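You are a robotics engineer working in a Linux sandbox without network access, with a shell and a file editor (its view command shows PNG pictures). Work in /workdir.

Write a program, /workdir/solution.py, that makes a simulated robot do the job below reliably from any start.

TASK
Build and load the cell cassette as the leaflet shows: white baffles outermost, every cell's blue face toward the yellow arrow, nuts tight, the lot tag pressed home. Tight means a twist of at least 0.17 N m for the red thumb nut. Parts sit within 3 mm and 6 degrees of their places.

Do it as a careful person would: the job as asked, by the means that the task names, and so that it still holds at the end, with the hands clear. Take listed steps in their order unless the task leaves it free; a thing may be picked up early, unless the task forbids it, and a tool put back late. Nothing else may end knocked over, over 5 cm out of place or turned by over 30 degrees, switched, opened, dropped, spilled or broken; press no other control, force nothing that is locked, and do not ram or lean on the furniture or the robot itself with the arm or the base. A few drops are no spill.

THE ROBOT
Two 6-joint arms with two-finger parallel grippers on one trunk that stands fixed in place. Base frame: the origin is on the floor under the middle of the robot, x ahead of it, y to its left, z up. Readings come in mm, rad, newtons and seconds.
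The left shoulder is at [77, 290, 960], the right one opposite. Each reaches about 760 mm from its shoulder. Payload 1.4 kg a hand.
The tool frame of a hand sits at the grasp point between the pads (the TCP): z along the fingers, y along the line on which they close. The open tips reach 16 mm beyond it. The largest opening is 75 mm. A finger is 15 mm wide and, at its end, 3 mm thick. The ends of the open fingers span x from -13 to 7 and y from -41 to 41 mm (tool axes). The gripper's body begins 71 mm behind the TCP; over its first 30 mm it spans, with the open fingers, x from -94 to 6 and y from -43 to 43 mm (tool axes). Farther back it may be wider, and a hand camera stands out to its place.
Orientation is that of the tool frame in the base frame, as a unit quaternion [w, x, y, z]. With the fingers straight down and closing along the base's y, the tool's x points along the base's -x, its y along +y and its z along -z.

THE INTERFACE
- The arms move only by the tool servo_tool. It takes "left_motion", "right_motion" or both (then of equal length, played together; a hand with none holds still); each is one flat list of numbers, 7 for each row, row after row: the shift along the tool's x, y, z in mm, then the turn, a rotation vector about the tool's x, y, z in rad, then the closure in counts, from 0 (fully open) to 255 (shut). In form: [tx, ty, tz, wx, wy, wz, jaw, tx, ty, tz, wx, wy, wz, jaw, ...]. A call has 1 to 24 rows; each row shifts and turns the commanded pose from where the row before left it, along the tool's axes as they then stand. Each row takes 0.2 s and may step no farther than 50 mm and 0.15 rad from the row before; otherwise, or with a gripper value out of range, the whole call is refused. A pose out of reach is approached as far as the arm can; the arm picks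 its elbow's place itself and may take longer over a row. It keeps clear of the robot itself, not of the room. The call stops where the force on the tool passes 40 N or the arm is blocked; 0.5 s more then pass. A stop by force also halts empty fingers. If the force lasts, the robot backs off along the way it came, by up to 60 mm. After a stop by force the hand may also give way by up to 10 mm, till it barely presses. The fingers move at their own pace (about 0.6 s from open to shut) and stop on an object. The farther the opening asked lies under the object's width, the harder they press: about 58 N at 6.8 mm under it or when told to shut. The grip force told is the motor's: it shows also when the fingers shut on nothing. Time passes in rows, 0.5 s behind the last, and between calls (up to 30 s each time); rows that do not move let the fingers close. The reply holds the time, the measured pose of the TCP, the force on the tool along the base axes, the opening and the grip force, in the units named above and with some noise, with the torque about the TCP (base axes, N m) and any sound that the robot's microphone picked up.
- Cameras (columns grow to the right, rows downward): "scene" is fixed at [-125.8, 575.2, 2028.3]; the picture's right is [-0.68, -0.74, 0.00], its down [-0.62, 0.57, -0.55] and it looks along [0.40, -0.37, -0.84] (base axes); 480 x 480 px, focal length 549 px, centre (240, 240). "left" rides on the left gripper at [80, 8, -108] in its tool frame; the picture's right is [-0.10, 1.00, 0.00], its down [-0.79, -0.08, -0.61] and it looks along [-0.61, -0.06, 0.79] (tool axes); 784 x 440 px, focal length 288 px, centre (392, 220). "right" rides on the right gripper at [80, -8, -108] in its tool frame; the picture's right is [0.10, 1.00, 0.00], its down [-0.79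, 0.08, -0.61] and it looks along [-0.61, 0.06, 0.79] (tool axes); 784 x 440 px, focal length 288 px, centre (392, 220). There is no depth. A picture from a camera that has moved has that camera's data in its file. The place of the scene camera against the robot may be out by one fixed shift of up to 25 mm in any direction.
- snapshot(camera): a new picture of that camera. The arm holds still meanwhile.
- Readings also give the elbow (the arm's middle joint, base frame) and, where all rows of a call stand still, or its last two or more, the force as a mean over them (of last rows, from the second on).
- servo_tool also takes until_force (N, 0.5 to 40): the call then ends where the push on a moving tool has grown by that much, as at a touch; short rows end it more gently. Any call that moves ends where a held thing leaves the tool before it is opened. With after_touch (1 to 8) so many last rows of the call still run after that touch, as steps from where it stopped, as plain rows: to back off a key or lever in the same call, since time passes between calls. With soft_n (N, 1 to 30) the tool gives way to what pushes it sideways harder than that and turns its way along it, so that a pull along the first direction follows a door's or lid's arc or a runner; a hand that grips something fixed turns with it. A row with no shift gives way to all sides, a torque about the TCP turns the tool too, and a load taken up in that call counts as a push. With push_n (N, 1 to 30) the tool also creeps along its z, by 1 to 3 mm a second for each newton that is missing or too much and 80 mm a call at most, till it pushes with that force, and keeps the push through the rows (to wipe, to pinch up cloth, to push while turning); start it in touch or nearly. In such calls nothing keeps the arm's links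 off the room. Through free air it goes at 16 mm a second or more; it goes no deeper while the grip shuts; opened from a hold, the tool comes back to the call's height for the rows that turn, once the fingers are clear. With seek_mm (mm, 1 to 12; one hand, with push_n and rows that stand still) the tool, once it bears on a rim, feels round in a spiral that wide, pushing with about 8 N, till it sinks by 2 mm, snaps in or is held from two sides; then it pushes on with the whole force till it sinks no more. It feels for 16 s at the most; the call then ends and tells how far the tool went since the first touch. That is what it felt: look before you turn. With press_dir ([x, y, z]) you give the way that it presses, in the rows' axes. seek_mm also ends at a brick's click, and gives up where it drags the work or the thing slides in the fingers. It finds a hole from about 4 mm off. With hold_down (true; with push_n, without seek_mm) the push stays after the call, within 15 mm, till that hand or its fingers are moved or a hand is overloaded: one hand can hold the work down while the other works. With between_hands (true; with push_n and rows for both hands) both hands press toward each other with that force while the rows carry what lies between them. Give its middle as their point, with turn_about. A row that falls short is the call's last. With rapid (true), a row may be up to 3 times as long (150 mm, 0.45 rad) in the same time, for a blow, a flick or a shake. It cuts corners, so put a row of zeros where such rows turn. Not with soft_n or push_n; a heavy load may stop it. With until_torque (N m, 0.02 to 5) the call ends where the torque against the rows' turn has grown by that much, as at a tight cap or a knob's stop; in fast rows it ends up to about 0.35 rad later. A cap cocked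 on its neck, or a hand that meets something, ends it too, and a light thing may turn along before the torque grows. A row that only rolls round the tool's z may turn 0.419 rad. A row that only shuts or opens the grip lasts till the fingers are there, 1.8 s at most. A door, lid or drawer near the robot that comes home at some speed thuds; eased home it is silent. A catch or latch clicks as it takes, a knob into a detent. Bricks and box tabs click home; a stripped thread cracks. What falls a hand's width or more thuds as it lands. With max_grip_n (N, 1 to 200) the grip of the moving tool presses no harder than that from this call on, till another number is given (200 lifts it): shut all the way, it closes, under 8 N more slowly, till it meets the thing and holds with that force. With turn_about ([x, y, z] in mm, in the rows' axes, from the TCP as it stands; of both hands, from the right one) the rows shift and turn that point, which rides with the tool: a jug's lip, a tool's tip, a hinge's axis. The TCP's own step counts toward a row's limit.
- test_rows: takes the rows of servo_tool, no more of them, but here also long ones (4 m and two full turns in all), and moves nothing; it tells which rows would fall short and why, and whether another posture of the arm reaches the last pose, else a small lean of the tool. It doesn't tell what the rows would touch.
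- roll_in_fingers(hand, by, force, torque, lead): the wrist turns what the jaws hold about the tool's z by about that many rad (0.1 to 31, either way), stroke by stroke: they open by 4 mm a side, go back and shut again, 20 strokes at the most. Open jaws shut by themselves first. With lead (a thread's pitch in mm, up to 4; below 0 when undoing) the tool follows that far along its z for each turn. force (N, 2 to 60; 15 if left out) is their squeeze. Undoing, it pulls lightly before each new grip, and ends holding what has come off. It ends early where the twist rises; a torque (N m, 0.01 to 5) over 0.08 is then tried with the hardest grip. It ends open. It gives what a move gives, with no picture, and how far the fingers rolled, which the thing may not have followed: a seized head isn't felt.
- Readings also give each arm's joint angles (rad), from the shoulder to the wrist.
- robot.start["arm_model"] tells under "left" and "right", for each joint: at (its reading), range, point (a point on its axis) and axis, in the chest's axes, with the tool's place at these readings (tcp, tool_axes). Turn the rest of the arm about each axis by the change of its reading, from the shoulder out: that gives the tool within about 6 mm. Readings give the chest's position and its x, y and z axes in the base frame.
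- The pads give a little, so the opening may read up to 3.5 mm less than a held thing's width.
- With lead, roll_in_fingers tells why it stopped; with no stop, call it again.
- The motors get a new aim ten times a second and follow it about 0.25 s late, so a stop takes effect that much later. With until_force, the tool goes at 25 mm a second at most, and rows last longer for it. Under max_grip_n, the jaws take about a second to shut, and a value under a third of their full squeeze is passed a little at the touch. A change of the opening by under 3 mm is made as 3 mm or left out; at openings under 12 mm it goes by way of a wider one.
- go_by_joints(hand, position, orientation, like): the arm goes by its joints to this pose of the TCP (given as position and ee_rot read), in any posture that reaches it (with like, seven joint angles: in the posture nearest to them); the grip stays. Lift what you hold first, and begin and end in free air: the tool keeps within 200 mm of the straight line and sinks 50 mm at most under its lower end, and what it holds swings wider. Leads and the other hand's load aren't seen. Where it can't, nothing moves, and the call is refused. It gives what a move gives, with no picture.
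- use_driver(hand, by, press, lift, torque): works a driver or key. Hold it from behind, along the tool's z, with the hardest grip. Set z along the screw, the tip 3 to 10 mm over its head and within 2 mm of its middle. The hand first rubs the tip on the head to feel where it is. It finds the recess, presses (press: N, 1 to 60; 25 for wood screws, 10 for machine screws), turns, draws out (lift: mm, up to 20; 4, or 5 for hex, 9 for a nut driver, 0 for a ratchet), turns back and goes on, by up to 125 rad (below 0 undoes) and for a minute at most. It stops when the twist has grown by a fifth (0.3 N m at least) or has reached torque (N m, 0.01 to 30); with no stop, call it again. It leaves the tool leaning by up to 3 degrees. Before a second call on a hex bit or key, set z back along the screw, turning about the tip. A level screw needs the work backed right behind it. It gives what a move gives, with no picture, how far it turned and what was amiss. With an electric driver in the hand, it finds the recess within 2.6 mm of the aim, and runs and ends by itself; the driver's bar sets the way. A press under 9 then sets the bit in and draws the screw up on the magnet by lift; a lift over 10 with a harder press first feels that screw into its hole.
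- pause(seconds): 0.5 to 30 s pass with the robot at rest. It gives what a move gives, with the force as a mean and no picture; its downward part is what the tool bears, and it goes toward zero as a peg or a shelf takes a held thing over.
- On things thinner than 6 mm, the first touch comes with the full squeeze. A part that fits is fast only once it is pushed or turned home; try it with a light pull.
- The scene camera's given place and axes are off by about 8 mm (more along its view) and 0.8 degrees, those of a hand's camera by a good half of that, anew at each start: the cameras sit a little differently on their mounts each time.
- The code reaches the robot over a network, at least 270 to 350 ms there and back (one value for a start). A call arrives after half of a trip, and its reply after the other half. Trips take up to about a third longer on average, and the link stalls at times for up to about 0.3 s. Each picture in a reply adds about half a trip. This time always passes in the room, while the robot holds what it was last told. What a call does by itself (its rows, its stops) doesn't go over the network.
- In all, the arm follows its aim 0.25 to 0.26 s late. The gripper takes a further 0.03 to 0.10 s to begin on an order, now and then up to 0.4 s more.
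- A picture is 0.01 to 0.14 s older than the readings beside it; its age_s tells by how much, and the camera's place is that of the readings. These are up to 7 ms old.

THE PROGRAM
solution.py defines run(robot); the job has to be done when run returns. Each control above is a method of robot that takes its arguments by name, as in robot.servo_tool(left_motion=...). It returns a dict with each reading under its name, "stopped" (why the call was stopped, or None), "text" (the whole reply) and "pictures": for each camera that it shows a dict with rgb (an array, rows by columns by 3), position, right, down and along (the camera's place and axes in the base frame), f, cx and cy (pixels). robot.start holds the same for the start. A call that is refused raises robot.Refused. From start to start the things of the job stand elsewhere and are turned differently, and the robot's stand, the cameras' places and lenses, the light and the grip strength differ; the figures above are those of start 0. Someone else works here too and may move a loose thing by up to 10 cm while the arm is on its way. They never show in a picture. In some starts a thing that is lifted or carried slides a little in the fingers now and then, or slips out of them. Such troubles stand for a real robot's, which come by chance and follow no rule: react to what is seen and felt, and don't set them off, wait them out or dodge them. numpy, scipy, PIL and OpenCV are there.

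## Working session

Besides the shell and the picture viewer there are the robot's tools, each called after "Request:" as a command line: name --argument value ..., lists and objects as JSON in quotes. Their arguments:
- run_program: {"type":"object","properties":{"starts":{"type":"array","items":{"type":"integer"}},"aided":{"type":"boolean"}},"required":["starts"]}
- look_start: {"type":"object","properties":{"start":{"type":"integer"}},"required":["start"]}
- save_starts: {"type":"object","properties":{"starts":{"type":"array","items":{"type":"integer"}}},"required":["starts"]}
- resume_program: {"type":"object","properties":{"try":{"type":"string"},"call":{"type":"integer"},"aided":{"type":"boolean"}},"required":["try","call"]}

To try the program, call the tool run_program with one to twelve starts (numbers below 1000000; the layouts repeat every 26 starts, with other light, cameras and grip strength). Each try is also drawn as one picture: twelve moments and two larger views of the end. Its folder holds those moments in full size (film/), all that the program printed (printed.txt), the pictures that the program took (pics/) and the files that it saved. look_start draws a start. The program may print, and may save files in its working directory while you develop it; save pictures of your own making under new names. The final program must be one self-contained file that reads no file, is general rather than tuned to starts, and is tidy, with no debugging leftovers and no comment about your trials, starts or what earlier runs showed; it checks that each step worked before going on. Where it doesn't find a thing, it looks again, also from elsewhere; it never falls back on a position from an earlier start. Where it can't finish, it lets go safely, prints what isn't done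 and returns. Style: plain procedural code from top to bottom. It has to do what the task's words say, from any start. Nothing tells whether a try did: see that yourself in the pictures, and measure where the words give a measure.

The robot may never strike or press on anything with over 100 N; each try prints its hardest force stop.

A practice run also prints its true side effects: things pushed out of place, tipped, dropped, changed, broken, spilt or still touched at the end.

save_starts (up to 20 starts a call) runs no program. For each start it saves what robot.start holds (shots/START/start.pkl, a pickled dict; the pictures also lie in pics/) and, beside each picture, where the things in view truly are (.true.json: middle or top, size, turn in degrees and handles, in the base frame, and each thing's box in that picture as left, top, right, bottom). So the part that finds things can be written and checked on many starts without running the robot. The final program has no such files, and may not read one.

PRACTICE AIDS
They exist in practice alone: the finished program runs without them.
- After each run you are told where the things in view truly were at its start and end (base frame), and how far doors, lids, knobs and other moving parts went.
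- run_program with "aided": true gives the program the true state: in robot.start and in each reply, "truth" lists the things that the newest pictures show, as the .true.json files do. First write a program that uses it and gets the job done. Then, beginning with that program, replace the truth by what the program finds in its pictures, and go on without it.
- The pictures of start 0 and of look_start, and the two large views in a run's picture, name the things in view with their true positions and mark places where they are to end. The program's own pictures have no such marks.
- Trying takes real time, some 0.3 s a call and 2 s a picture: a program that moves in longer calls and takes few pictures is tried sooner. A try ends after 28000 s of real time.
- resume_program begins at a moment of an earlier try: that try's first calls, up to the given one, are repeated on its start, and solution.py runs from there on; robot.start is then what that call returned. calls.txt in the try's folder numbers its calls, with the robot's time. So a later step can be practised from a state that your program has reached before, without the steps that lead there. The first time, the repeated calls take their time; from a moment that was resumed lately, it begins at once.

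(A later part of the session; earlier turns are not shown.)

View /workdir/v/a.png

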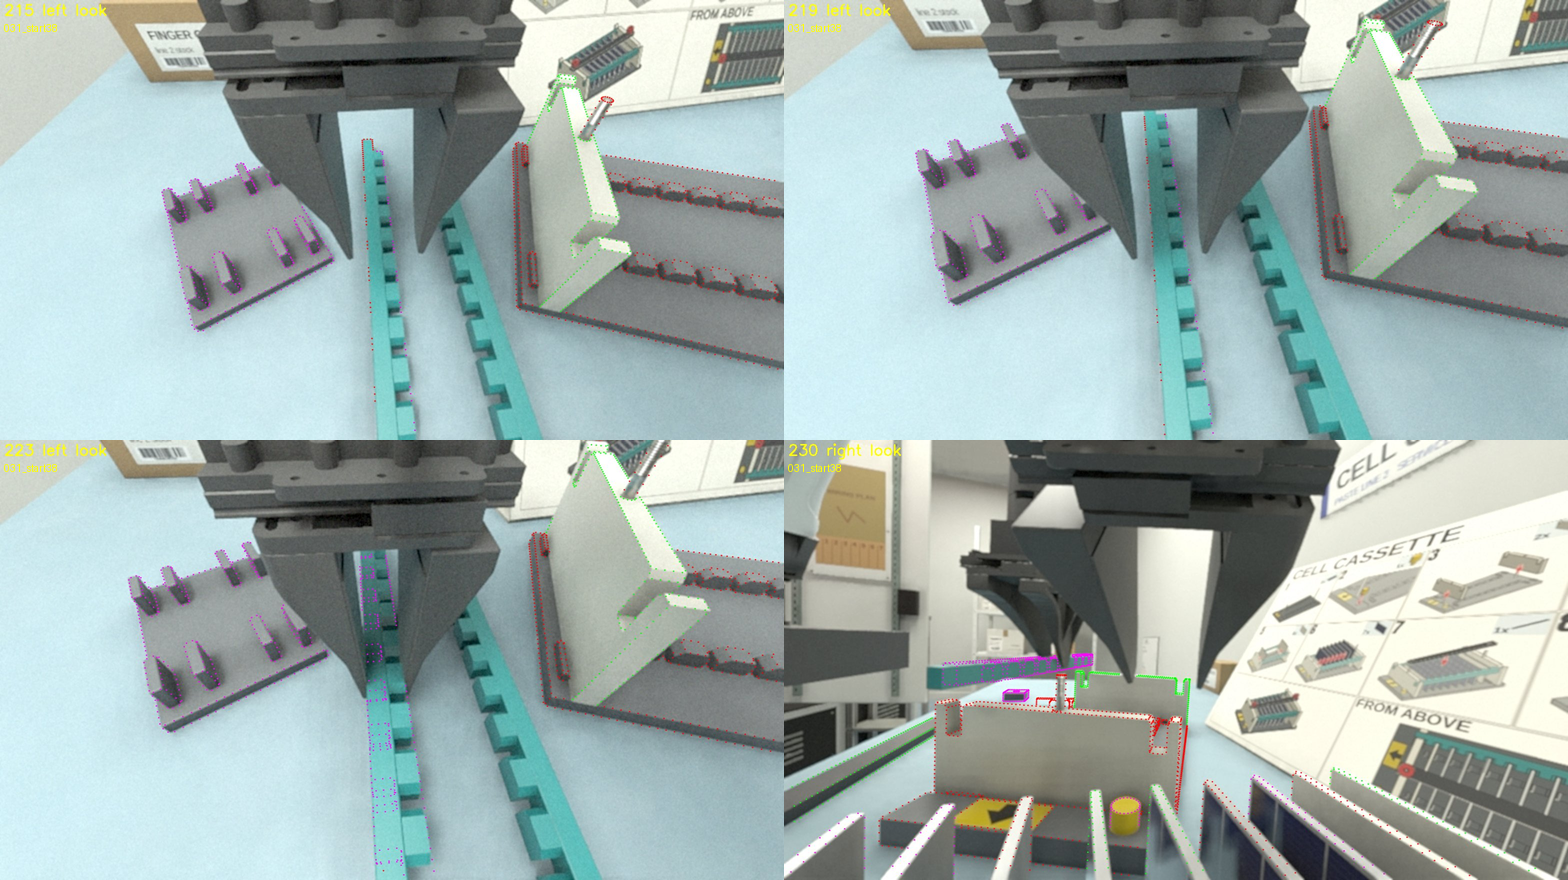

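```bash
cd /workdir && wc -l src/*.py && cat src/45_find.py src/47_fallen.py
```

```text
   143 src/10_math.py
   139 src/20_shapes.py
   203 src/30_belief.py
   280 src/40_vision.py
   237 src/45_find.py
   140 src/47_fallen.py
   274 src/50_motion.py
   116 src/55_survey.py
   415 src/60_plan.py
   428 src/70_skills.py
   338 src/75_arrange.py
   198 src/80_job.py
  2911 total


# ---------------------------------------------------------------- finding things on the table

def resting(name, rotation):
    """The pose in which a kind of part lies over the origin of a level top, turned like this."""
    points = carry(rotation, np.concatenate(MODELS[name]["solids"]))
    return shift(*-(points.min(0) + points.max(0))[:2] / 2, -points[:, 2].min()) @ rotation


RESTS = {name: [resting(name, turn(axis, angle * DEG)) for angle in angles] for name, axis, angles in (
    ("tag", Y, (90, 180)), ("nut", Y, (0, 40, 90, 180)), ("comb", X, (0, 90, -90, 180)), ("bar", X, (0, 90)),
    ("end plate", Y, (0, 90, -90)), ("cell", Y, (0, 90, -90)), ("baffle", Y, (0, 90, -90)))}
ROUND = ("tag", "nut")
PLATES = [f"cell {k}" for k in range(1, 8)] + ["baffle 1", "baffle 2"]
CONTENTS = {"rack": {name: shift(PITCH * (k - 4), 0, 8) for k, name in enumerate(PLATES)},
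            "stand": {"end plate 1": shift(-27, 0, 8), "end plate 2": shift(27, 0, 8)}}
THINGS = ["base", "rack", "stand", "comb 1", "comb 2", "bar", "nut 1", "nut 2", "tag", "block"]
IN_SLOT = spread((0.3, 1.5, 0.2), (0.1, 0.7, 0.3))
IN_GRIP = spread((1.0, 0.15, 1.0), (0.4, 1.0, 0.4))
SLIP = spread((1.5, 0.25, 1.5), (0.7, 2.3, 0.7))
astray, fallen = set(), set()


def rating(result):
    """The agreement of edges and colours over several things, and the length of their edges in pixels."""
    edges, colours, length = np.array(list(result.values())).T
    return (0.6 * edges + 0.4 * colours) @ length / (length.sum() + 1e-6), length.sum()


def unsettle(view, name, doubt):
    """Allows for a thing having moved in the ways that are open to it, and the camera until it is anchored."""
    if parent[name] is None:
        loosen_on_table(name, 3 * doubt, 1.5 * doubt)
        loosen(name, spread(2, 2) * doubt * (name in fallen))
        loosen(view["hand"], spread(2, 0.4) * min(doubt, 3) * (not view["anchored"]))
    elif parent[name] in HANDS:
        loosen(name, SLIP * doubt, world(parent[name]))
    else:
        loosen(name, spread(1.2, 1.0) * doubt)


def count_teeth(view, name):
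    """A comb's edges fit almost as well one tooth off, so the colours round its ends decide, unless it is seen end on."""
    camera, others = world(view["hand"] + " eye"), set(shape) - {name}
    eye, wrong = carry(inverse(world(name)), camera[:3, 3]), {}
    if abs(eye[0]) > 0.85 * norm(eye):
        return
    spots = np.array([(x, -4, 7) for x in range(-147, 148, 2)], float)
    spots = spots[unhidden(name, spots, camera[:3, 3], others)]
    uv = project(view, carry(inverse(camera) @ world(name), spots)).round().astype(int)
    spots, (u, v) = spots[in_picture(view, uv)], uv[in_picture(view, uv)].T
    teal, bare = (view["maps"][8 + COLOURS.index(colour), v, u] == 0 for colour in ("teal", "table"))
    teal &= ~taken_pixels(view, set(shape) - {other for other in others if kind(other) == "comb"})[v, u]
    for step in (0, -PITCH, PITCH):
        covered = behind(shape[name], spots - (step, 0, 0), eye - (step, 0, 0), 0.0)
        wrong[step] = (covered & bare).sum() + (teal & ~covered).sum() + 4 * bool(step)
    note("  tooth", name, list(wrong.values()))
    local[name] = local[name] @ shift(min(wrong, key=wrong.get))


def confirm(view, name):
    """Fits a thing with what it holds, looking farther off while the fit is poor, and keeps a good result.

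    A farther fit must be clearly better. Returns whether the thing is there, or None if too little of it shows.
    """
    start, needed, best = remember(), 0.0, None
    for doubt in (0, 1, 4):
        unsettle(view, name, doubt)
        quality, length = rating(fit(view, with_contents(name)))
        note("  fit", name, doubt, quality, length) if length else 0
        weight = length if parent[name] not in HANDS else 50 if kind(name) == "nut" else 120
        enough = 0.6 if length > 1500 and not doubt else 0.68 + 0.02 * doubt
        if quality > enough and length > 25 and weight * (quality - 0.5) > needed:
            needed, best = weight * (quality - 0.47) + 6, remember()
        restore(start)
        if length <= 25 and not doubt:
            return None
        if best and quality > 0.85:
            break
    if best:
        restore(best)
        view["anchored"] |= parent[name] is None and length > 200
        if kind(name) == "comb" and parent[name] != "base":
            count_teeth(view, name)
    return bool(best)


def taken_pixels(view, but):
    """The part of the picture that known things and the hands take up."""
    mask = np.zeros(view["image"].shape[:2], np.uint8)
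    for name in set(shape) - set(but):
        for solid in shape[name]["solids"]:
            points = carry(inverse(world(view["hand"] + " eye")) @ world(name), solid)
            if points[:, 2].min() > 5:
                cv2.fillConvexPoly(mask, cv2.convexHull(project(view, points).round().astype(np.int32)), 1)
    return cv2.dilate(mask, np.ones((3, 3))) > 0


def table_points(view, uv, height, camera=None):
    """Where the rays through these pixels meet the level planes at these heights."""
    camera = world(view["hand"] + " eye") if camera is None else camera
    rays = np.c_[(uv - view["centre"]) / view["f"], np.ones(len(uv))] @ camera[:3, :3].T
    return camera[:3, 3] + rays * ((height - camera[2, 3]) / np.minimum(rays[:, 2], -1e-3))[:, None]


def likely_poses(view, sample, taken, near, within):
    """The few poses on the table near a place in which the samples best explain the free pixels."""
    back, sample, rots, ats = inverse(world(view["hand"] + " eye")), thinned(sample, 160), [], []
    for colour in np.unique(sample["paint"]):
        pixels = np.argwhere((view["maps"][8 + colour] == 0) & ~taken)[:, ::-1]
        at = table_points(view, pixels, TABLE + sample["at"][:, 2].mean())
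        pixels = pixels[(at[:, 0] > 150) & (at[:, 0] < 800) & (abs(at[:, 1]) < 750) & (norm(at[:, :2] - near) < within + 130)]
        if len(pixels) > 5:
            rot = Rotation.from_rotvec(np.outer(rng.uniform(-math.pi, math.pi, 3000), UP))
            probes = rot.apply(rng.choice(sample["probes"][sample["paint"] == colour], 3000))
            rots.append(rot.as_matrix())
            ats.append(table_points(view, rng.choice(pixels, 3000), TABLE + probes[:, 2]) - probes)
    if not rots:
        return []
    rots, ats = np.concatenate(rots), np.concatenate(ats)
    radius = norm(sample["at"][:, :2]).max()
    size = max(0.06 * radius, 2.5)
    for count in (40, 24, 12, 8, 5):
        score, best = closeness(view, sample, back[:3, :3] @ rots, carry(back, ats), max(1.5, 0.6 * size), taken), []
        while len(best) < count and score.max() > 0:
            best.append(k := score.argmax())
            score[norm(ats - ats[k]) + 0.7 * radius * norm(rots - rots[k], (1, 2)) < 6 + 0.08 * radius] = 0
        poses = [frame(rots[k], ats[k]) for k in best]
        steps = rng.normal(size=(len(best), 60, 6)) * size * (1, 1, 0, 0, 0, 1 / radius)
        steps[:, 0] = 0
        rots = Rotation.from_rotvec(steps[..., 3:].reshape(-1, 3)).as_matrix() @ np.repeat(rots[best], 60, 0)
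        ats = (ats[best, None] + steps[..., :3]).reshape(-1, 3)
        size *= 0.65
    return poses + [pose @ turn(Z, math.pi) for pose in poses[:2]]


def stands_free(view, name):
    """The share of bare table among the free pixels just round a thing."""
    outline = taken_pixels(view, set(shape) - set(family(name))).astype(np.uint8)
    ring = (cv2.dilate(outline, np.ones((9, 9))) > cv2.dilate(outline, np.ones((5, 5)))) & ~taken_pixels(view, ())
    return (view["maps"][8 + COLOURS.index("table")][ring] < 1.2).mean() if ring.any() else 0.0


def right_way_up(name):
    """Of the poses in which a part looks the same, takes the one that its grasps are made for."""
    up = world(name)[2]
    if kind(name) in ROUND:
        relabel(name, turn(Z, math.atan2(-up[1], -up[0])))
    elif kind(name) in ("cell", "baffle", "bar") and up[2] < 0:
        relabel(name, shift(z=shape[name]["high"][2]) @ turn(X, math.pi))


def find(view, name, within=np.inf):
    """Searches the picture for a thing that stands on the table, with what it holds, this far from where it was."""
    known, memory, holder, eye = name in shape, remember(), parent.get(name), view["hand"] + " eye"
    if not known:
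        add(name, None, np.eye(4))
        for part, pose in CONTENTS.get(name, {}).items():
            add(part, name, pose, IN_SLOT)
    names, before, facing = with_contents(name), world(name)[:2, 3], world(name)[:3, 0] * known
    parent[name] = None
    fresh, best, arms, taken = remember(), (0.0, None), arm_jacobians(), taken_pixels(view, names)
    for rest in RESTS["tag"] if name == "tag" else [np.eye(4)]:
        restore(fresh)
        local[name] = rest
        sample = gathered(np.eye(4), {n: exposed(n, (0, 0, 1e6), names) for n in names})
        sample["paint"][sample["paint"] == COLOURS.index("grey")] = COLOURS.index("white")
        for pose in likely_poses(view, sample, taken, before, within):
            if norm(before - pose[:2, 3]) > within:
                continue
            restore(fresh)
            put(name, None, pose @ rest)
            tie(name, eye, arms)
            loosen_on_table(name, 4, 500 / norm(shape[name]["high"] - shape[name]["low"]))
            quality, length = rating(fit(view, names))
            share = length * norm(world(eye)[:3, 3] - middle(name)) / view["f"] / norm(sample["along"]).sum()
            free = stands_free(view, name)
            note("find", name, middle(name), quality, share, free)
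            score = quality + 0.3 * free + 0.2 * min(share, 1) + 0.01 * world(name)[:3, 0] @ facing
            if quality > 0.8 and share > 0.45 and free > 0.65 and score > best[0]:
                best = score, remember()
    if best[1]:
        restore(best[1])
        right_way_up(name)
    elif known:
        parent[name] = holder
        restore(memory)
    else:
        restore(fresh)
        for n in names:
            del shape[n]
    return bool(best[1])


def with_contents(name):
    return [name] + [n for n in family(name) if n != name]


def take_in(view):
    """Sets the camera by the known things in its picture, the clearest first. Returns what was confirmed."""
    roots = [name for name in shape if parent[name] is None and name not in astray]
    eye = world(view["hand"] + " eye")[:3, 3]
    roots.sort(key=lambda name: -len(visible(view, name)["at"]) / norm(world(name)[:3, 3] - eye))
    return {name: confirm(view, name) for name in roots}


def white_feet(view):
    """Where something white that is no part seems to stand on the table, as the leaflet does."""
    white = (view["maps"][8 + COLOURS.index("white")] == 0) & ~taken_pixels(view, ())
    white = cv2.morphologyEx(white.astype(np.uint8), cv2.MORPH_OPEN, np.ones((5, 5))) > 0
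    feet = table_points(view, np.argwhere(white & (view["maps"][8 + COLOURS.index("table")] < 4))[:, ::-1], TABLE)
    return feet[(feet[:, 0] > 560) & (feet[:, 0] < 900) & (abs(feet[:, 1]) < 450), :2]


def count_blue(view):
    """For both faces of the plate in each slot of the rack: how many spots look blue, and how many show."""
    tally, camera = np.zeros((9, 2, 2)), world(view["hand"] + " eye")
    eye = carry(inverse(world("rack")), camera[:3, 3])
    for slot, (face, k) in itertools.product(range(9), enumerate((-1, 1))):
        spots = np.array(list(itertools.product([PITCH * (slot - 4) + 4.5 * k], range(-54, 55, 9), range(30, 67, 4))))
        if (eye - spots[0])[0] * k > 0.2 * norm(eye - spots[0]):
            spots = spots[unhidden("rack", spots, camera[:3, 3], shape)]
            uv = project(view, carry(inverse(camera) @ world("rack"), spots)).round().astype(int)
            u, v = uv[in_picture(view, uv)].T
            tally[slot, face] = (view["maps"][8 + COLOURS.index("blue"), v, u] < 1.2).sum(), len(u)
    return tally


def sort_plates(tally):
    """The seven plates with a blue face are the cells. Returns whether the colours were clear."""
    blue = tally[..., 0] / (tally[..., 1] + 5)
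    order = np.argsort(-blue.max(1))
    note("blue", blue.T.ravel())
    for name, slot in zip(PLATES, order):
        put(name, "rack", shift(PITCH * (slot - 4), 0, 8) @ turn(Z, math.pi * blue[slot].argmax()), IN_SLOT)
    return blue[order[6]].max() > 2 * blue[order[7]].max() + 0.1


# ---------------------------------------------------------------- finding a part that has fallen

def over_table(points):
    """Which points are over the work area or near it, and not at the leaflet or behind it."""
    usable = on_safe_table(points[..., None, :2], 130)
    for back, _, low, high in state["leaflet"]:
        ahead, aside, _ = np.moveaxis(carry(back, points), -1, 0)
        usable &= (ahead < -12) | (aside < low[1] - 60) | (aside > high[1] + 60)
    return usable


def depth_map(view):
    """For every second pixel: how far ahead of the camera known things are; zero where the room beyond the table shows."""
    pixels = np.mgrid[:view["image"].shape[1]:2, :view["image"].shape[0]:2].T
    rays = np.dstack([(pixels - view["centre"]) / view["f"], np.ones(pixels.shape[:2])])
    depth = np.full(pixels.shape[:2], np.inf)
    for name in set(shape) - astray:
        camera = inverse(world(name)) @ world(view["hand"] + " eye")
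        for solid, planes in zip(shape[name]["solids"], shape[name]["planes"]):
            corners = (project(view, carry(inverse(camera), solid)) / 2).astype(int).clip(0)
            window = tuple(map(slice, corners.min(0)[::-1], corners.max(0)[::-1] + 1))
            rate = rays[window] @ (planes[:, :3] @ camera[:3, :3]).T
            t = -(planes @ camera[:, 3]) / rate
            near, far = np.where(rate < 0, t, 0).max(-1).clip(0), np.where(rate > 0, t, np.inf).min(-1)
            depth[window] = np.minimum(depth[window], np.where(near < far, near, np.inf))
    beyond = ~over_table(table_points(view, pixels.reshape(-1, 2), TABLE)).reshape(depth.shape)
    return np.where(beyond & np.isinf(depth), 0, depth)


def unexplained(view):
    """A record of a picture with the camera's pose, in which the edges that known things explain count for less."""
    back, known = inverse(world(view["hand"] + " eye")), np.zeros(view["maps"][:8].shape, np.uint8)
    sample = gathered(inverse(back), {name: visible(view, name) for name in set(shape) - astray})
    lines = np.stack([project(view, sample["at"] + k * sample["along"]) for k in (-0.5, 0.5)], 1).round().astype(np.int32)
    for k, mask in enumerate(known):
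        cv2.polylines(mask, list(lines[directions(sample["at"], sample["along"]) == k]), False, 1, 3)
    edges = view["maps"][:8] == 0
    edges &= ~(edges & (known > 0)).any(0)
    maps = view["maps"].astype(np.float16)
    maps[:8] = np.minimum([distances(mask) for mask in edges], maps[:8] + 1.2)
    return dict(view, back=back, maps=maps, depth=depth_map(view), free=distances(edges.any(0)) < 12)


def coloured_edges(name, count):
    """So many edge samples of a part, each with one coloured face beside it."""
    body = shape[name]
    i, j = rng.permutation(np.argwhere(body["paint"] >= 0))[:count].T
    return {"at": body["at"][i], "along": body["along"][i], "probes": body["probes"][i, j], "paint": body["paint"][i, j],
            "normal": body["normals"][i, j], "other": body["normals"][i, 1 - j] * body["smooth"][i, None]}


def look_of(sample, rots):
    """The colours of the samples at many rotations: pale faces look white from above and grey from the side."""
    white, grey = COLOURS.index("white"), COLOURS.index("grey")
    return np.where(np.isin(sample["paint"], (white, grey)),
                    np.where(rots[:, 2] @ sample["normal"].T > 0.6, white, grey), sample["paint"])


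def support(record, sample, rots, ats, blur):
    """For many poses of a part: the share of its samples that should show in a record, and the share that do."""
    paint, eye = look_of(sample, rots), np.einsum("kji,kj->ki", rots, inverse(record["back"])[:3, 3] - ats)
    facing, beyond = (eye @ sample[key].T - (sample[key] * sample["at"]).sum(1) for key in ("normal", "other"))
    rots, ats = (record["back"][:3, :3] @ rots).transpose(0, 2, 1), carry(record["back"], ats)[:, None]
    points, blur = sample["at"] @ rots + ats, np.maximum(1.3, blur * record["f"] / norm(ats))
    shown, met = (facing > 0.1 * norm(eye)[:, None]) & (beyond <= 0), 1.0
    for where, layer in ((points, directions(points, sample["along"] @ rots)), (sample["probes"] @ rots + ats, 8 + paint)):
        uv = project(record, where).round().astype(int)
        shown &= in_picture(record, uv)
        u, v = uv[..., 0] * shown, uv[..., 1] * shown
        shown &= where[..., 2] < record["depth"][v // 2, u // 2] + 1
        met = met / (1 + (record["maps"][layer, v, u] / blur) ** 2)
    return shown.mean(1), (shown * met).mean(1)


def is_double(name, middles):
    """At which of these places a part would be just where a like one is known to be."""
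    alike = [middle(other) for other in set(shape) - astray - {name} if (shape[other]["high"] == shape[name]["high"]).all()]
    return (norm(middles[..., None, :] - np.reshape(alike, (-1, 3))) < 10).any(-1)


def plausible(name, rots, ats, within):
    """Which of many poses of a part are over the table and this near its last place."""
    points = rng.choice(shape[name]["at"], 20) @ rots.swapaxes(1, 2) + ats[:, None]
    middles = ats + rots @ (shape[name]["low"] + shape[name]["high"]) / 2
    return over_table(points).all(1) & (points[..., 2].min(1) > TABLE - 8) & ~is_double(name, middles) \
        & (norm(middles - middle(name)) < within)


def guesses(record, name, count):
    """Random poses of a part over the table in which it would show its colour beside an unexplained edge."""
    sample, rests = coloured_edges(name, 200), np.array(RESTS[kind(name)])[:, :3, :3]
    rots = (Rotation.from_rotvec(np.outer(rng.uniform(-math.pi, math.pi, count), UP))
            * Rotation.from_rotvec(rng.normal(size=(count, 3)) * rng.uniform(-0.2, 0.7, (count, 1)).clip(0))
            ).as_matrix() @ rng.choice(rests, count)
    k = (rots[:, 2] @ sample["normal"].T + rng.uniform(size=(count, 200))).argmax(1)
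    paint, probes = look_of(sample, rots)[np.arange(count), k], np.einsum("kij,kj->ki", rots, sample["probes"][k])
    heights = TABLE + rng.uniform(-40, 90, count).clip(0) - (rots[:, 2] @ sample["at"].T).min(1) + probes[:, 2]
    ats = np.full((count, 3), np.nan)
    for colour in np.unique(paint):
        pixels = np.argwhere((record["maps"][8 + colour] == 0) & record["free"])[:, ::-1]
        if len(pixels):
            spots = table_points(record, pixels, TABLE + 30, inverse(record["back"]))
            weights = 1 / (100 + norm(spots - middle(name))) ** 3
            pixels = rng.choice(pixels, (paint == colour).sum(), p=weights / weights.sum())
            ats[paint == colour] = table_points(record, pixels, heights[paint == colour], inverse(record["back"]))
    return rots, ats - probes


def locate(name, records):
    """Searches several pictures at once for a part in any pose. Returns whether two or more agree on it."""
    rots, ats = map(np.concatenate, zip(*(guesses(record, name, 40000 // len(records)) for record in records)))
    centre = (shape[name]["low"] + shape[name]["high"]) / 2
    radius = norm(shape[name]["high"] - centre)
    size = 4 + 0.07 * radius
    for count in (150, 100, 60, 40, 24, 12, 6, 3, 1):
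        usable = plausible(name, rots, ats, 900 if kind(name) in ROUND else 120 + 30 * len(records))
        if not usable.any():
            return False
        rots, ats, sample = rots[usable], ats[usable], coloured_edges(name, 100 if count > 50 else 300)
        shown, met = np.array([support(record, sample, rots, ats, 0.5 * size) for record in records]).swapaxes(0, 1)
        score, best = (met - 0.25 * shown).sum(0), []
        for _ in range(count):
            best.append(k := score.argmax())
            score[norm(ats - ats[k]) + 0.7 * radius * norm(rots - rots[k], (1, 2)) < 1.5 * size] = -np.inf
        steps = rng.normal(size=(count, 50, 6)) * size * rng.uniform(size=(count, 50, 1)) / np.repeat((1, radius), 3)
        steps[:, 0] = 0
        if count < 10:
            steps[:, 1:4] = np.dstack([np.zeros((count, 3, 3)), math.pi * rots[best].swapaxes(1, 2)])
        moved = Rotation.from_rotvec(steps[..., 3:].reshape(-1, 3)).as_matrix() @ np.repeat(rots[best], 50, 0)
        rots, ats = moved, ((ats + rots @ centre)[best, None] + steps[..., :3]).reshape(-1, 3) - moved @ centre
        size *= 0.78
    shown, met = shown[:, k], met[:, k]
    note("LOCATE", name, ats[0] + rots[0] @ centre, rots[0][2], shown, met / (shown + 1e-6))
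    if ((shown > 0.3 * shown.max()) & (met > 0.4 * shown)).sum() < 2 or met.sum() < 0.4 * shown.sum():
        return False
    put(name, None, frame(rots[0], ats[0]), spread(2, 2))
    right_way_up(name)
    return True
```

```bash
cd /workdir && cat src/80_job.py
```

```text
# ---------------------------------------------------------------- the job

def put_away(robot, hand):
    """Puts a held part back into the slot that it came from, or down on the table."""
    name = held[hand]
    if name in home and held_as_usual(name) and ease(hand, world(home[name][0]) @ home[name][1] @ inverse(local[name]), 45) > 0:
        holder, pose = home[name]
        travel(robot, hand, shift(z=45) @ world(holder) @ pose @ inverse(local[name]))
        for z in (30, 26):
            check_hold(robot, hand, holder)
            arrive(robot, hand, shift(z=z) @ world(holder) @ pose @ inverse(local[name]), 0.8, 3)
        lower(robot, hand, name, inverse(world("base")) @ world(holder) @ pose)
        release(robot, hand, holder, pose)
        return
    how, sides = as_held(name, HANDLING[kind(name)]), range(len(RESTS[kind(name)]))
    way = next(filter(None, (plan_stopover(name, how, (), False, side) for side in sides)), None)
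    if way or held_as_usual(name) or not pass_on(robot, hand):
        set_down(robot, hand, way[2] if way else grounded(name))
    else:
        put_away(robot, OTHER[hand])


def empty_hands(robot):
    for hand in list(held):
        put_away(robot, hand)


def check_seat(robot, hand, name, seat):
    """Counts a part as mounted if it is seen in its seat."""
    if not in_seat(name, seat):
        look_from_side(robot, hand, name)
    if in_seat(name, seat):
        mounted[name] = seat
        if not HANDLING[kind(name)]["depth"]:
            put(name, "base", seat @ shift(*misses(name, seat).mean(0)[:2]), spread((0.4, 0.4, 0.15), 0.3))


def transfer(robot, name, hand, hold, seat):
    note("TRANSFER", name, hand, seat[:3, 3], (world(name) @ hold)[:3, 2])
    if hand not in held:
        pick(robot, hand, name, hold, HANDLING[kind(name)])
    if not insert(robot, hand, name, seat):
        put_away(robot, hand)
    elif release(robot, hand, "base", shift(z=max(0, height(name, seat))) @ seat):
        check_seat(robot, hand, name, seat)


def fasten(robot, name):
    """Presses the tag home or tightens a nut. Returns whether the part is finished."""
    if name == "tag":
        return press_home(robot)
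    return kind(name) != "nut" or tighten(robot, name, *best_stroke(world(name)))


def nearest_seat(name):
    return min(seats(name).reshape(-1, 4, 4), key=lambda seat: stride(world("base") @ seat, world(name)))


def miss_part(name):
    """Notes that a part has slipped out. If it was over a seat or its own slot, it will be sought there first."""
    places = [("base", shift(z=HANDLING[kind(name)]["depth"]) @ nearest_seat(name))] + [home.get(name)] * (name in home)
    for holder, pose in places:
        miss = offset(name, world(holder) @ pose)
        if norm(miss[:2]) < 6 and norm(miss[3:]) < 0.3:
            put(name, holder, pose, spread(1.0, 0.7))
            astray.add(name)
            return
    lose(name)


def search_poses(name):
    """Hands and tool poses from which to look for a thing: first round its last place, then all over the table."""
    yield from itertools.islice(viewpoints(name, 130), 4 if name in fallen else 2)
    for hand, lookout in itertools.product(sorted(HANDS, key=lambda h: -SIDE[h] * world(name)[1, 3]), LOOKOUTS):
        yield hand, near_lookout(hand, lookout, 1)


def seek(robot, name):
    """Looks for a thing that has gone. A part that stands nowhere is taken to have fallen."""
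    if parent[name] is not None:
        if inspect(robot, name):
            astray.discard(name)
            if parent[name] == "base":
                check_seat(robot, state["view"]["hand"], name, nearest_seat(name))
            return
        lose(name)
    records, last = [], world(name)
    for hand, tool in search_poses(name):
        park(robot, OTHER[hand])
        travel(robot, hand, tool)
        if look(robot, hand)[name]:
            return
        if name in fallen:
            records.append(unexplained(state["view"]))
            if len(records) > 1 and locate(name, records[-6:]):
                astray.discard(name)
                if inspect(robot, name, needed=2 if len(records) < 5 else 1) and not is_double(name, middle(name)):
                    note("FOUND", name, middle(name), world(name)[2, :3])
                    return
                put(name, None, last)
                astray.add(name)
                records.append(unexplained(state["view"]))
    if kind(name) in RESTS:
        fallen.add(name)


def recover(robot):
    """After a mishap: gives up what has slipped out, opens hands that carry nothing, and lifts the low ones."""
    for hand in HANDS:
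        if hand in held and is_empty(hand):
            miss_part(held.pop(hand))
        if world(hand)[2, 3] < TABLE + (190 if hand in held else 110):
            if hand not in held and closure[hand] == counts(0):
                set_jaws(robot, hand, opening[hand] + 14)
            rise = max([z for z in range(10, 101, 10) if ease(hand, shift(z=z) @ world(hand)) > 0], default=10)
            slide(robot, hand, shift(z=rise) @ world(hand))


def mount_next(robot, todo):
    """Mounts one of these parts, or does one thing toward that. Returns whether there was a way."""
    if todo == ["tag"]:
        examine(robot, "tag")
    way = choose(todo)
    if way:
        transfer(robot, *way)
    return bool(way) or make_way(robot, todo)


def advance(robot, todo):
    """Does the next piece of work on the parts that a step of the leaflet still needs, a fallen one first."""
    lost = astray & {"base", *todo, *map(root, todo), *fallen}
    seated = [name for name in todo if name in mounted]
    lying = [name for name in todo if name in fallen and parent[name] is None]
    if set(held.values()) - set(todo):
        empty_hands(robot)
    elif lost:
        seek(robot, lost.pop())
    elif held:
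        (hand, name), = held.items()
        way = held_as_usual(name) and choose([name])
        if way:
            transfer(robot, *way)
        elif not pass_on(robot, hand, held_as_usual(name)):
            put_away(robot, hand)
    elif seated:
        if (kind(seated[0]) == "nut" or seated == ["tag"] and not state["snapped"]) and not workable(seated):
            if not make_way(robot, seated):
                raise RuntimeError("no way to fasten " + seated[0])
        elif fasten(robot, seated[0]):
            done.add(seated[0])
    elif not any(mount_next(robot, names) for names in (lying, [name for name in todo if name not in lying]) if names):
        raise RuntimeError("no way to mount " + todo[0])


def attempt(robot, action, *arguments):
    try:
        action(robot, *arguments)
    except LookupError as trouble:
        print("Trying again:", trouble)
        note("TROUBLE", trouble)
        with contextlib.suppress(LookupError):
            recover(robot)


def work(robot):
    wake(robot)
    survey(robot)
    checkpoint("survey")
    for step in STEPS:
        for name in SMALL * (step != ["tag"]):
            attempt(robot, fetch_early, name)
            attempt(robot, empty_hands)
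        for _ in range(3 * (step == ["bar"])):
            attempt(robot, return_rack)
            attempt(robot, empty_hands)
        for _ in range(5 * len(step) + 12):
            todo = [name for name in step if name not in done]
            if todo:
                attempt(robot, advance, todo)
                checkpoint(todo[0])
        if not done.issuperset(step):
            raise RuntimeError("too many attempts")


def run(robot):
    try:
        work(robot)
    except (RuntimeError, LookupError) as trouble:
        print("Giving up:", trouble)
    for hand in HANDS:
        with contextlib.suppress(LookupError):
            if hand in held:
                put_away(robot, hand)
            park(robot, hand)
    missing = [name for step in STEPS for name in step if name not in done]
    print("Not done: " + ", ".join(missing) if missing else "The cassette is built and loaded.")
```

```bash
cd /workdir && cat src/70_skills.py
```

```text
# ---------------------------------------------------------------- taking and placing

def look(robot, hand, *parts, again=False):
    """Takes a picture and brings all that shows in it up to date, these parts with special care.

    Things may have shifted a little, unless this is another look at the same moment. A thing that
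    is not where it was is sought nearby. Returns for each thing whether it was seen.
    """
    view = state["view"] = make_view(*picture(robot, hand))
    for name in () if again else lying_about(None):
        loosen_on_table(name, 0.6, 0.3)
        for part in with_contents(name)[1:]:
            loosen(part, spread((0.1, 0.1, 0), 0.05))
    seen = take_in(view)
    for name in lying_about(None):
        if name in fallen:
            seen.setdefault(name, False)
        elif name in astray or (seen[name] is False and (name in map(root, parts) or in_plain_view(view, name))):
            seen[name] = find(view, name, np.inf if name in astray else 130)
            note("SOUGHT", name, seen[name])
        if seen[name]:
            astray.discard(name)
    seen.update({name: confirm(view, name) for name in {*held.values(), *parts} - set(seen)})
    trace(view, "look")
    return seen


def look_from_side(robot, hand, name):
    """Lets the other hand look at what this one works on, since a camera hardly sees shifts along its line of sight."""
    pose = side_view(OTHER[hand], name)
    note("NO SIDE VIEW") if pose is None else 0
    if pose is not None:
        with contextlib.suppress(LookupError):
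            if stride(world(OTHER[hand]), pose) > 1:
                travel(robot, OTHER[hand], pose)
            seen = look(robot, OTHER[hand], name, again=True)[name]
            note("side view", name, seen, norm(middle(name) - world(OTHER[hand] + " eye")[:3, 3]))


def in_plain_view(view, name):
    eye = world(view["hand"] + " eye")[:3, 3]
    whole = len(exposed(name, eye, [name])["at"])
    return len(visible(view, name)["at"]) > 0.6 * whole and norm(eye - world(name)[:3, 3]) < 330


def examine(robot, name):
    """Takes a close look at a thing that was found from afar and works out afresh which way it points."""
    if name not in fallen:
        astray.add(name)
        inspect(robot, name)


def inspect(robot, name, distance=60, tries=3, needed=1):
    """Looks at a thing from up to so many different sides until it has been seen so often. Returns whether it was."""
    for hand, tool in itertools.islice(viewpoints(name, distance), tries):
        travel(robot, hand, tool)
        needed -= bool(look(robot, hand, name)[name])
        if not needed:
            break
    return not needed


def grounded(name):
    """The pose of a part moved straight down or up until it touches the table."""
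    return shift(z=TABLE - carry(world(name), shape[name]["skin"])[:, 2].min()) @ world(name)


def lose(name):
    """Notes that a part has fallen, to somewhere about under its last place."""
    put(name, None, grounded(name))
    astray.add(name)
    fallen.add(name)
    mounted.pop(name, None)


def expect(name, pose, seen):
    """Raises LookupError unless a thing, if it showed in the last look, is about at this pose."""
    if seen[name] is False and parent[name] not in HANDS:
        astray.add(name if seen[root(name)] and name not in done else root(name))
    if seen[name] is False or stride(pose, world(name)) > 45:
        raise LookupError(name + " is not where it was")


def offset(name, pose):
    """The twist from a pose to where a thing is, in the pose's axes."""
    return untwist(inverse(pose) @ world(name))


def back_off(robot, hand):
    tool = world(hand)
    follow(robot, hand, straight(hand, tool, raised(tool)) + straight(hand, raised(tool), stand_off(hand, tool)), 14)


def grip(robot, hand, name, hold, how):
    """Shuts the hand on a thing. Raises LookupError if it has moved or the opening comes out wrong."""
    planned = world(name)

    def aim_anew():
        expect(name, planned, look(robot, hand, name))
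        return world(name) @ hold

    closure[hand] = counts(how["jaws"])
    spoilt.append(planned @ hold)
    travel(robot, hand, stand_off(hand, planned @ hold))
    tool = aim_anew()
    slide(robot, hand, first_in_reach(hand, [raised(tool, z) for z in (30, 22)]), 14)
    arrive(robot, hand, raised(tool), 2.0, 2)
    tool = aim_anew()
    for _ in range(3):
        slide(robot, hand, raised(tool, -how["sink"]), 7)
        note("at grasp", name, offset(hand, tool) * (1, 1, 1, 57, 57, 57), state["reply"][hand + "_ft_force"])
        if norm(offset(hand, raised(tool, -how["sink"] * 0.8))[:3]) < 3:
            break
        learn_droop(hand, 0.6)
    if norm(offset(hand, tool)[:3]) < 7:
        set_jaws(robot, hand, 0, max_grip_n=how["squeeze"])
        note("shut", opening[hand])
    if is_empty(hand) or not -2.5 < opening[hand] - how["width"] < 2:
        set_jaws(robot, hand, how["jaws"])
        back_off(robot, hand)
        astray.update(fallen & {name} - set(held.values()))
        raise LookupError("no grip on " + name)
    spoilt.pop()


def take(robot, hand, name, hold, how):
    """Grips a part and lets it ride on the hand from then on."""
    grip(robot, hand, name, hold, how)
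    slip = untwist(inverse(world(hand)) @ world(name) @ hold) * (1, 0, 1, 0, 1, 0)
    if parent[name] in CONTENTS:
        home[name] = parent[name], local[name]
    put(name, hand, twist(slip) @ inverse(hold), IN_GRIP, world(hand))
    held[hand] = name


def pick(robot, hand, name, hold, how):
    rise = lift(name, how)
    take(robot, hand, name, hold, how)
    slide(robot, hand, raised(world(hand), rise), 7)
    check_hold(robot, hand)
    note("in hand", untwist(local[name] @ hold) * (1, 1, 1, 57, 57, 57))


def pass_on(robot, giver, onward=False, writer=None):
    """Gives what a hand holds to the other. Returns whether there was a way."""
    name = held[giver]
    usual, taker = HANDLING[kind(name)], OTHER[giver]
    way = kind(name) not in ROUND and plan_handover(name, as_held(name, usual), onward, writer)
    note("HANDOVER", name, giver, way and (way[2][:3], way[3][:3, 3]))
    if way:
        travel(robot, giver, way[2] @ way[1])
        take(robot, taker, name, way[3], usual)
        del held[giver]
        set_jaws(robot, giver, opening[giver] + 15)
        slide(robot, giver, first_in_reach(giver, [world(giver) @ shift(z=-back) for back in (50, 35, 22)]))
        park(robot, giver)
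        check_hold(robot, taker)
        note("in hand", untwist(local[name] @ way[3]) * (1, 1, 1, 57, 57, 57))
    return bool(way)


def is_empty(hand):
    return opening[hand] < 1.2


def check_hold(robot, hand, *goals):
    """Looks at what a hand holds. Raises LookupError if it is lost, or if where it should go has moved."""
    if is_empty(hand):
        raise LookupError(held[hand] + " has slipped out")
    before = [world(name) for name in goals]
    seen = look(robot, hand, *goals)
    note("POOR HOLD", held[hand]) if not seen[held[hand]] else 0
    for name, pose in zip(goals, before):
        expect(name, pose, seen)


def release(robot, hand, holder, pose):
    """Opens the hand on a thing that should now have this pose in that holder. Returns whether it is seen."""
    name = held.pop(hand)
    bear(robot, hand)
    set_jaws(robot, hand, opening[hand] + 15)
    put(name, holder, pose, spread(1.0, 0.7) * (holder is not None))
    if holder is None:
        loosen_on_table(name, 4, 4)
    back_off(robot, hand)
    if look(robot, hand, name)[name] or inspect(robot, name):
        return True
    lose(name)
    return False


def set_down(robot, hand, spot):
    name = held[hand]
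    travel(robot, hand, ABOVE @ spot @ inverse(local[name]))
    check_hold(robot, hand)
    arrive(robot, hand, shift(z=10) @ spot @ inverse(local[name]), 1.5, 2)
    slide(robot, hand, shift(z=-3) @ spot @ inverse(local[name]), 4)
    rest(robot, hand)
    release(robot, hand, None, spot)


def misses(name, seat):
    """How far each tip of a thing is from its place in a seat on the base, in the seat's axes."""
    tips = HANDLING[kind(name)]["tips"]
    return carry(inverse(world("base") @ seat) @ world(name), tips) - tips


def height(name, seat):
    return misses(name, seat)[:, 2].max()


def is_down(name, seat):
    z = misses(name, seat)[:, 2] - HANDLING[kind(name)]["depth"]
    return z.mean() < 2.5 and z.max() < 5


def over(name, seat, z):
    """The tool pose that holds a thing this high over its seat."""
    return world("base") @ shift(z=z) @ seat @ inverse(local[name])


def line_up(robot, hand, name, seat):
    """Brings the held thing just over its seat. Returns whether it is seen to be near enough."""
    how = HANDLING[kind(name)]
    for allowed in (1.1, 1.4, 2.5):
        arrive(robot, hand, over(name, seat, how["entry"] + 3.5), how["slack"].min(), 3)
        check_hold(robot, hand)
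        note("hover", name, misses(name, seat).ravel())
        if norm(misses(name, seat)[:, :2] / how["slack"]).max() < allowed:
            return True
    return False


def jiggle(robot, hand, name, seat, size):
    """Sways a thing that has caught round its seat, under a light push."""
    t, level = np.linspace(0, 2 * math.pi, 60), height(name, seat) - 3.5
    sway = np.c_[np.sin(2 * t), np.sin(3 * t), np.sin(5 * t) / 200] * size
    poses = [over(name, seat @ shift(x, y) @ turn(Z, yaw), level) for x, y, yaw in sway]
    follow(robot, hand, joints_in_reach(hand, poses), 5)
    note("jiggled", name, misses(name, seat).ravel())


def lower(robot, hand, name, seat):
    """Lets the held thing down into its seat step by step, jiggling it where it catches. Returns whether it is down."""
    how, sizes = HANDLING[kind(name)], [5.0, 3.5, 2.5]
    while True:
        goal = max(height(name, seat) - 11, how["depth"] - 4)
        slide(robot, hand, over(name, seat, goal), 5)
        if goal < how["depth"] or height(name, seat) > goal + 5:
            rest(robot, hand)
            check_hold(robot, hand)
            note("down", name, misses(name, seat).ravel(), state["reply"][hand + "_ft_force"])
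            if is_down(name, seat):
                return True
            if height(name, seat) > goal + 4:
                if not sizes:
                    return False
                if len(sizes) < 3:
                    look_from_side(robot, hand, name)
                jiggle(robot, hand, name, seat, sizes.pop())


def push(robot, hand, forces):
    """Pushes straight down, harder and harder, until something snaps or the arm can do no more. Returns the former."""
    heard.clear()
    with contextlib.suppress(LookupError):
        for force in forces:
            bear(robot, hand, (0, 0, -force))
            note("push", force, state["reply"][hand + "_ft_force"], heard)
            if "snap" in " ".join(heard):
                break
    bear(robot, hand, (0, 0, -3))
    state["snapped"] = "snap" in " ".join(heard)
    return state["snapped"]


def resists_pull(robot, hand):
    bear(robot, hand)
    before = world(hand)
    slide(robot, hand, shift(z=8) @ before, 4)
    rest(robot, hand)
    note("pull", (world(hand) - before)[:3, 3], state["reply"][hand + "_ft_force"])
    return (world(hand) - before)[2, 3] < 2.5


def push_in(robot, hand, name, seat):
    """Dips the held tag into its hole and pushes it home, or at least far enough for it to stand."""
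    slide(robot, hand, over(name, seat, HANDLING["tag"]["depth"] - 1), 3)
    rest(robot, hand)
    check_hold(robot, hand)
    note("dipped", misses(name, seat).ravel(), state["reply"][hand + "_ft_force"])
    if norm(misses(name, seat)[0, :2]) > 1.8 and height(name, seat) > 8.8:
        return False
    for forces in ((7, 15), (15, 21, 26)):
        if push(robot, hand, forces):
            return True
        loosen(name, IN_GRIP, world(hand))
        loosen(hand, spread(1.5, 0.3))
        check_hold(robot, hand)
        look_from_side(robot, hand, name)
        note("pushed", forces, misses(name, seat).ravel())
        if height(name, seat) < 5.5 or norm(misses(name, seat)[0, :2]) > 2.5:
            break
    return height(name, seat) < 7 and norm(misses(name, seat)[0, :2]) < 6 or resists_pull(robot, hand)


def insert(robot, hand, name, seat):
    """Puts the held part into its seat. Returns whether it went in; if not, it is still held."""
    def clear():
        return first_in_reach(hand, [over(name, seat, HANDLING[kind(name)]["entry"] + z) for z in (14, 10, 6)])

    travel(robot, hand, clear())
    for _ in range(8 if name == "tag" else 4):
        loosen(name, 0.6 * IN_GRIP, world(hand))
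        check_hold(robot, hand, "base")
        look_from_side(robot, hand, name)
        if line_up(robot, hand, name, seat) and (push_in if name == "tag" else lower)(robot, hand, name, seat):
            return True
        slide(robot, hand, shift(z=(clear() - world(hand))[2, 3]) @ world(hand))
    spoilt.append(over(name, seat, HANDLING[kind(name)]["depth"]))
    return False


def stray_yellow():
    """How many yellow pixels round the tag's hole in the last picture the standing tag does not explain."""
    view = state["view"]
    yellow = (view["maps"][8 + COLOURS.index("yellow")] == 0) & ~taken_pixels(view, set(shape) - {"tag"})
    spots = carry(inverse(world("base")), table_points(view, np.argwhere(yellow)[:, ::-1], TABLE + 16))
    note("stray", (norm(spots[:, :2] - TAG_HOLE) < 35).sum())
    return (norm(spots[:, :2] - TAG_HOLE) < 35).sum()


def in_seat(name, seat):
    miss, upright = misses(name, seat), (inverse(seat) @ local[name])[2, 2] > math.cos(5 * DEG)
    note("IN SEAT", name, miss.ravel(), upright)
    highest = HANDLING[kind(name)]["depth"] + 2.5
    return upright and abs(miss[:, :2]).max() < 2.3 and -5 < height(name, seat) < highest \
        and (name != "tag" or stray_yellow() < 20)


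def press_home(robot):
    """Takes the standing tag from above and presses it down until it snaps or is seen to be home."""
    for force in (30, 34, 36):
        way = None if state["snapped"] else plan_press()
        if way is None:
            break
        hand = way[1]
        grip(robot, hand, "tag", way[2], TAG_PRESS)
        push(robot, hand, force * np.array([0.4, 0.65, 0.85, 1, 1]))
        bear(robot, hand)
        set_jaws(robot, hand, TAG_PRESS["jaws"])
        put("tag", "base", shift(z=1) @ mounted["tag"], spread((0.25, 0.25, 3), 0.5))
        back_off(robot, hand)
        seen = look(robot, hand, "tag")["tag"] or inspect(robot, "tag")
        look_from_side(robot, hand, "tag")
        note("PRESSED", seen, state["snapped"], misses("tag", mounted["tag"]))
        if seen and force > 30 and height("tag", mounted["tag"]) < 0.9 and in_seat("tag", mounted["tag"]):
            return True
    return state["snapped"]


def twisting(hand):
    return state["reply"][hand + "_moment"][2]


def wrench(robot, hand):
    """Twists the firmly gripped nut on in small steps while it resists. Returns whether it has come tight.

    The joints' friction adds about 0.04 N m to the moment that is read.
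    """
    before, moments, peak = world(hand), [], 0.0
    for lead in range(600, 1100, 25):
        bear(robot, hand, torque=(0, 0, -lead))
        moments.append(twisting(hand))
        note("wrench", lead, heading(before @ inverse(world(hand))) / DEG, moments[-1], opening[hand])
        if len(moments) > 2:
            peak = max(peak, np.mean(moments[-3:]))
            if not max(0.1, peak - 0.06) < np.mean(moments[-3:]) < 0.29 or heading(before @ inverse(world(hand))) > 0.8:
                break
    bear(robot, hand)
    return peak > 0.25


def run_down(robot, hand, tools):
    """Turns the lightly gripped nut along these tool poses. Returns whether it began to resist."""
    for piece in np.array_split(tools, 3):
        with contextlib.suppress(LookupError):
            follow(robot, hand, joints_for(hand, piece), 40)
        note("stroke", opening[hand], offset(hand, piece[-1])[:3], twisting(hand))
        if twisting(hand) > 0.1 or state["reply"]["stopped"]:
            return True
    return False


def tighten(robot, name, hand, holds):
    """Runs a nut down in strokes with a grip so light that it slips at the end, then twists it tight."""
    seat, jaws, firm = mounted[name], HANDLING["nut"]["jaws"], False

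    def tools():
        return world("base") @ shift(z=height(name, seat)) @ seat @ holds

    park(robot, OTHER[hand])
    closure[hand] = counts(jaws)
    travel(robot, hand, ABOVE @ tools()[0])
    expect(name, world(name), look(robot, hand, name))
    slide(robot, hand, tools()[0], 7)
    for _ in range(1200 // len(holds)):
        put(name, "base", shift(z=height(name, seat)) @ seat, spread((0.15, 0.15, 0.5), 0.2))
        if look(robot, hand, name)["base"] is False or stride(world(hand), tools()[0]) > 25:
            break
        if norm(offset(hand, tools()[0])[:3]) > 1.5:
            arrive(robot, hand, tools()[0], 1.5, 2)
        note("NUT", name, height(name, seat), firm)
        set_jaws(robot, hand, 0, max_grip_n=200 if firm else 9)
        gripped = 22 < opening[hand] < 26.5
        tight = gripped and firm and wrench(robot, hand)
        firm = gripped and not firm and (run_down(robot, hand, tools()) or height(name, seat) < 0.6) and height(name, seat) < 3
        set_jaws(robot, hand, jaws)
        if tight or not gripped:
            back_off(robot, hand)
            return tight
        stop = np.argmin([stride(tool, world(hand)) for tool in tools()])
        follow(robot, hand, joints_for(hand, tools()[stop::-1]), 40)
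        learn_droop(hand, 0.5)
    back_off(robot, hand)
    return False
```

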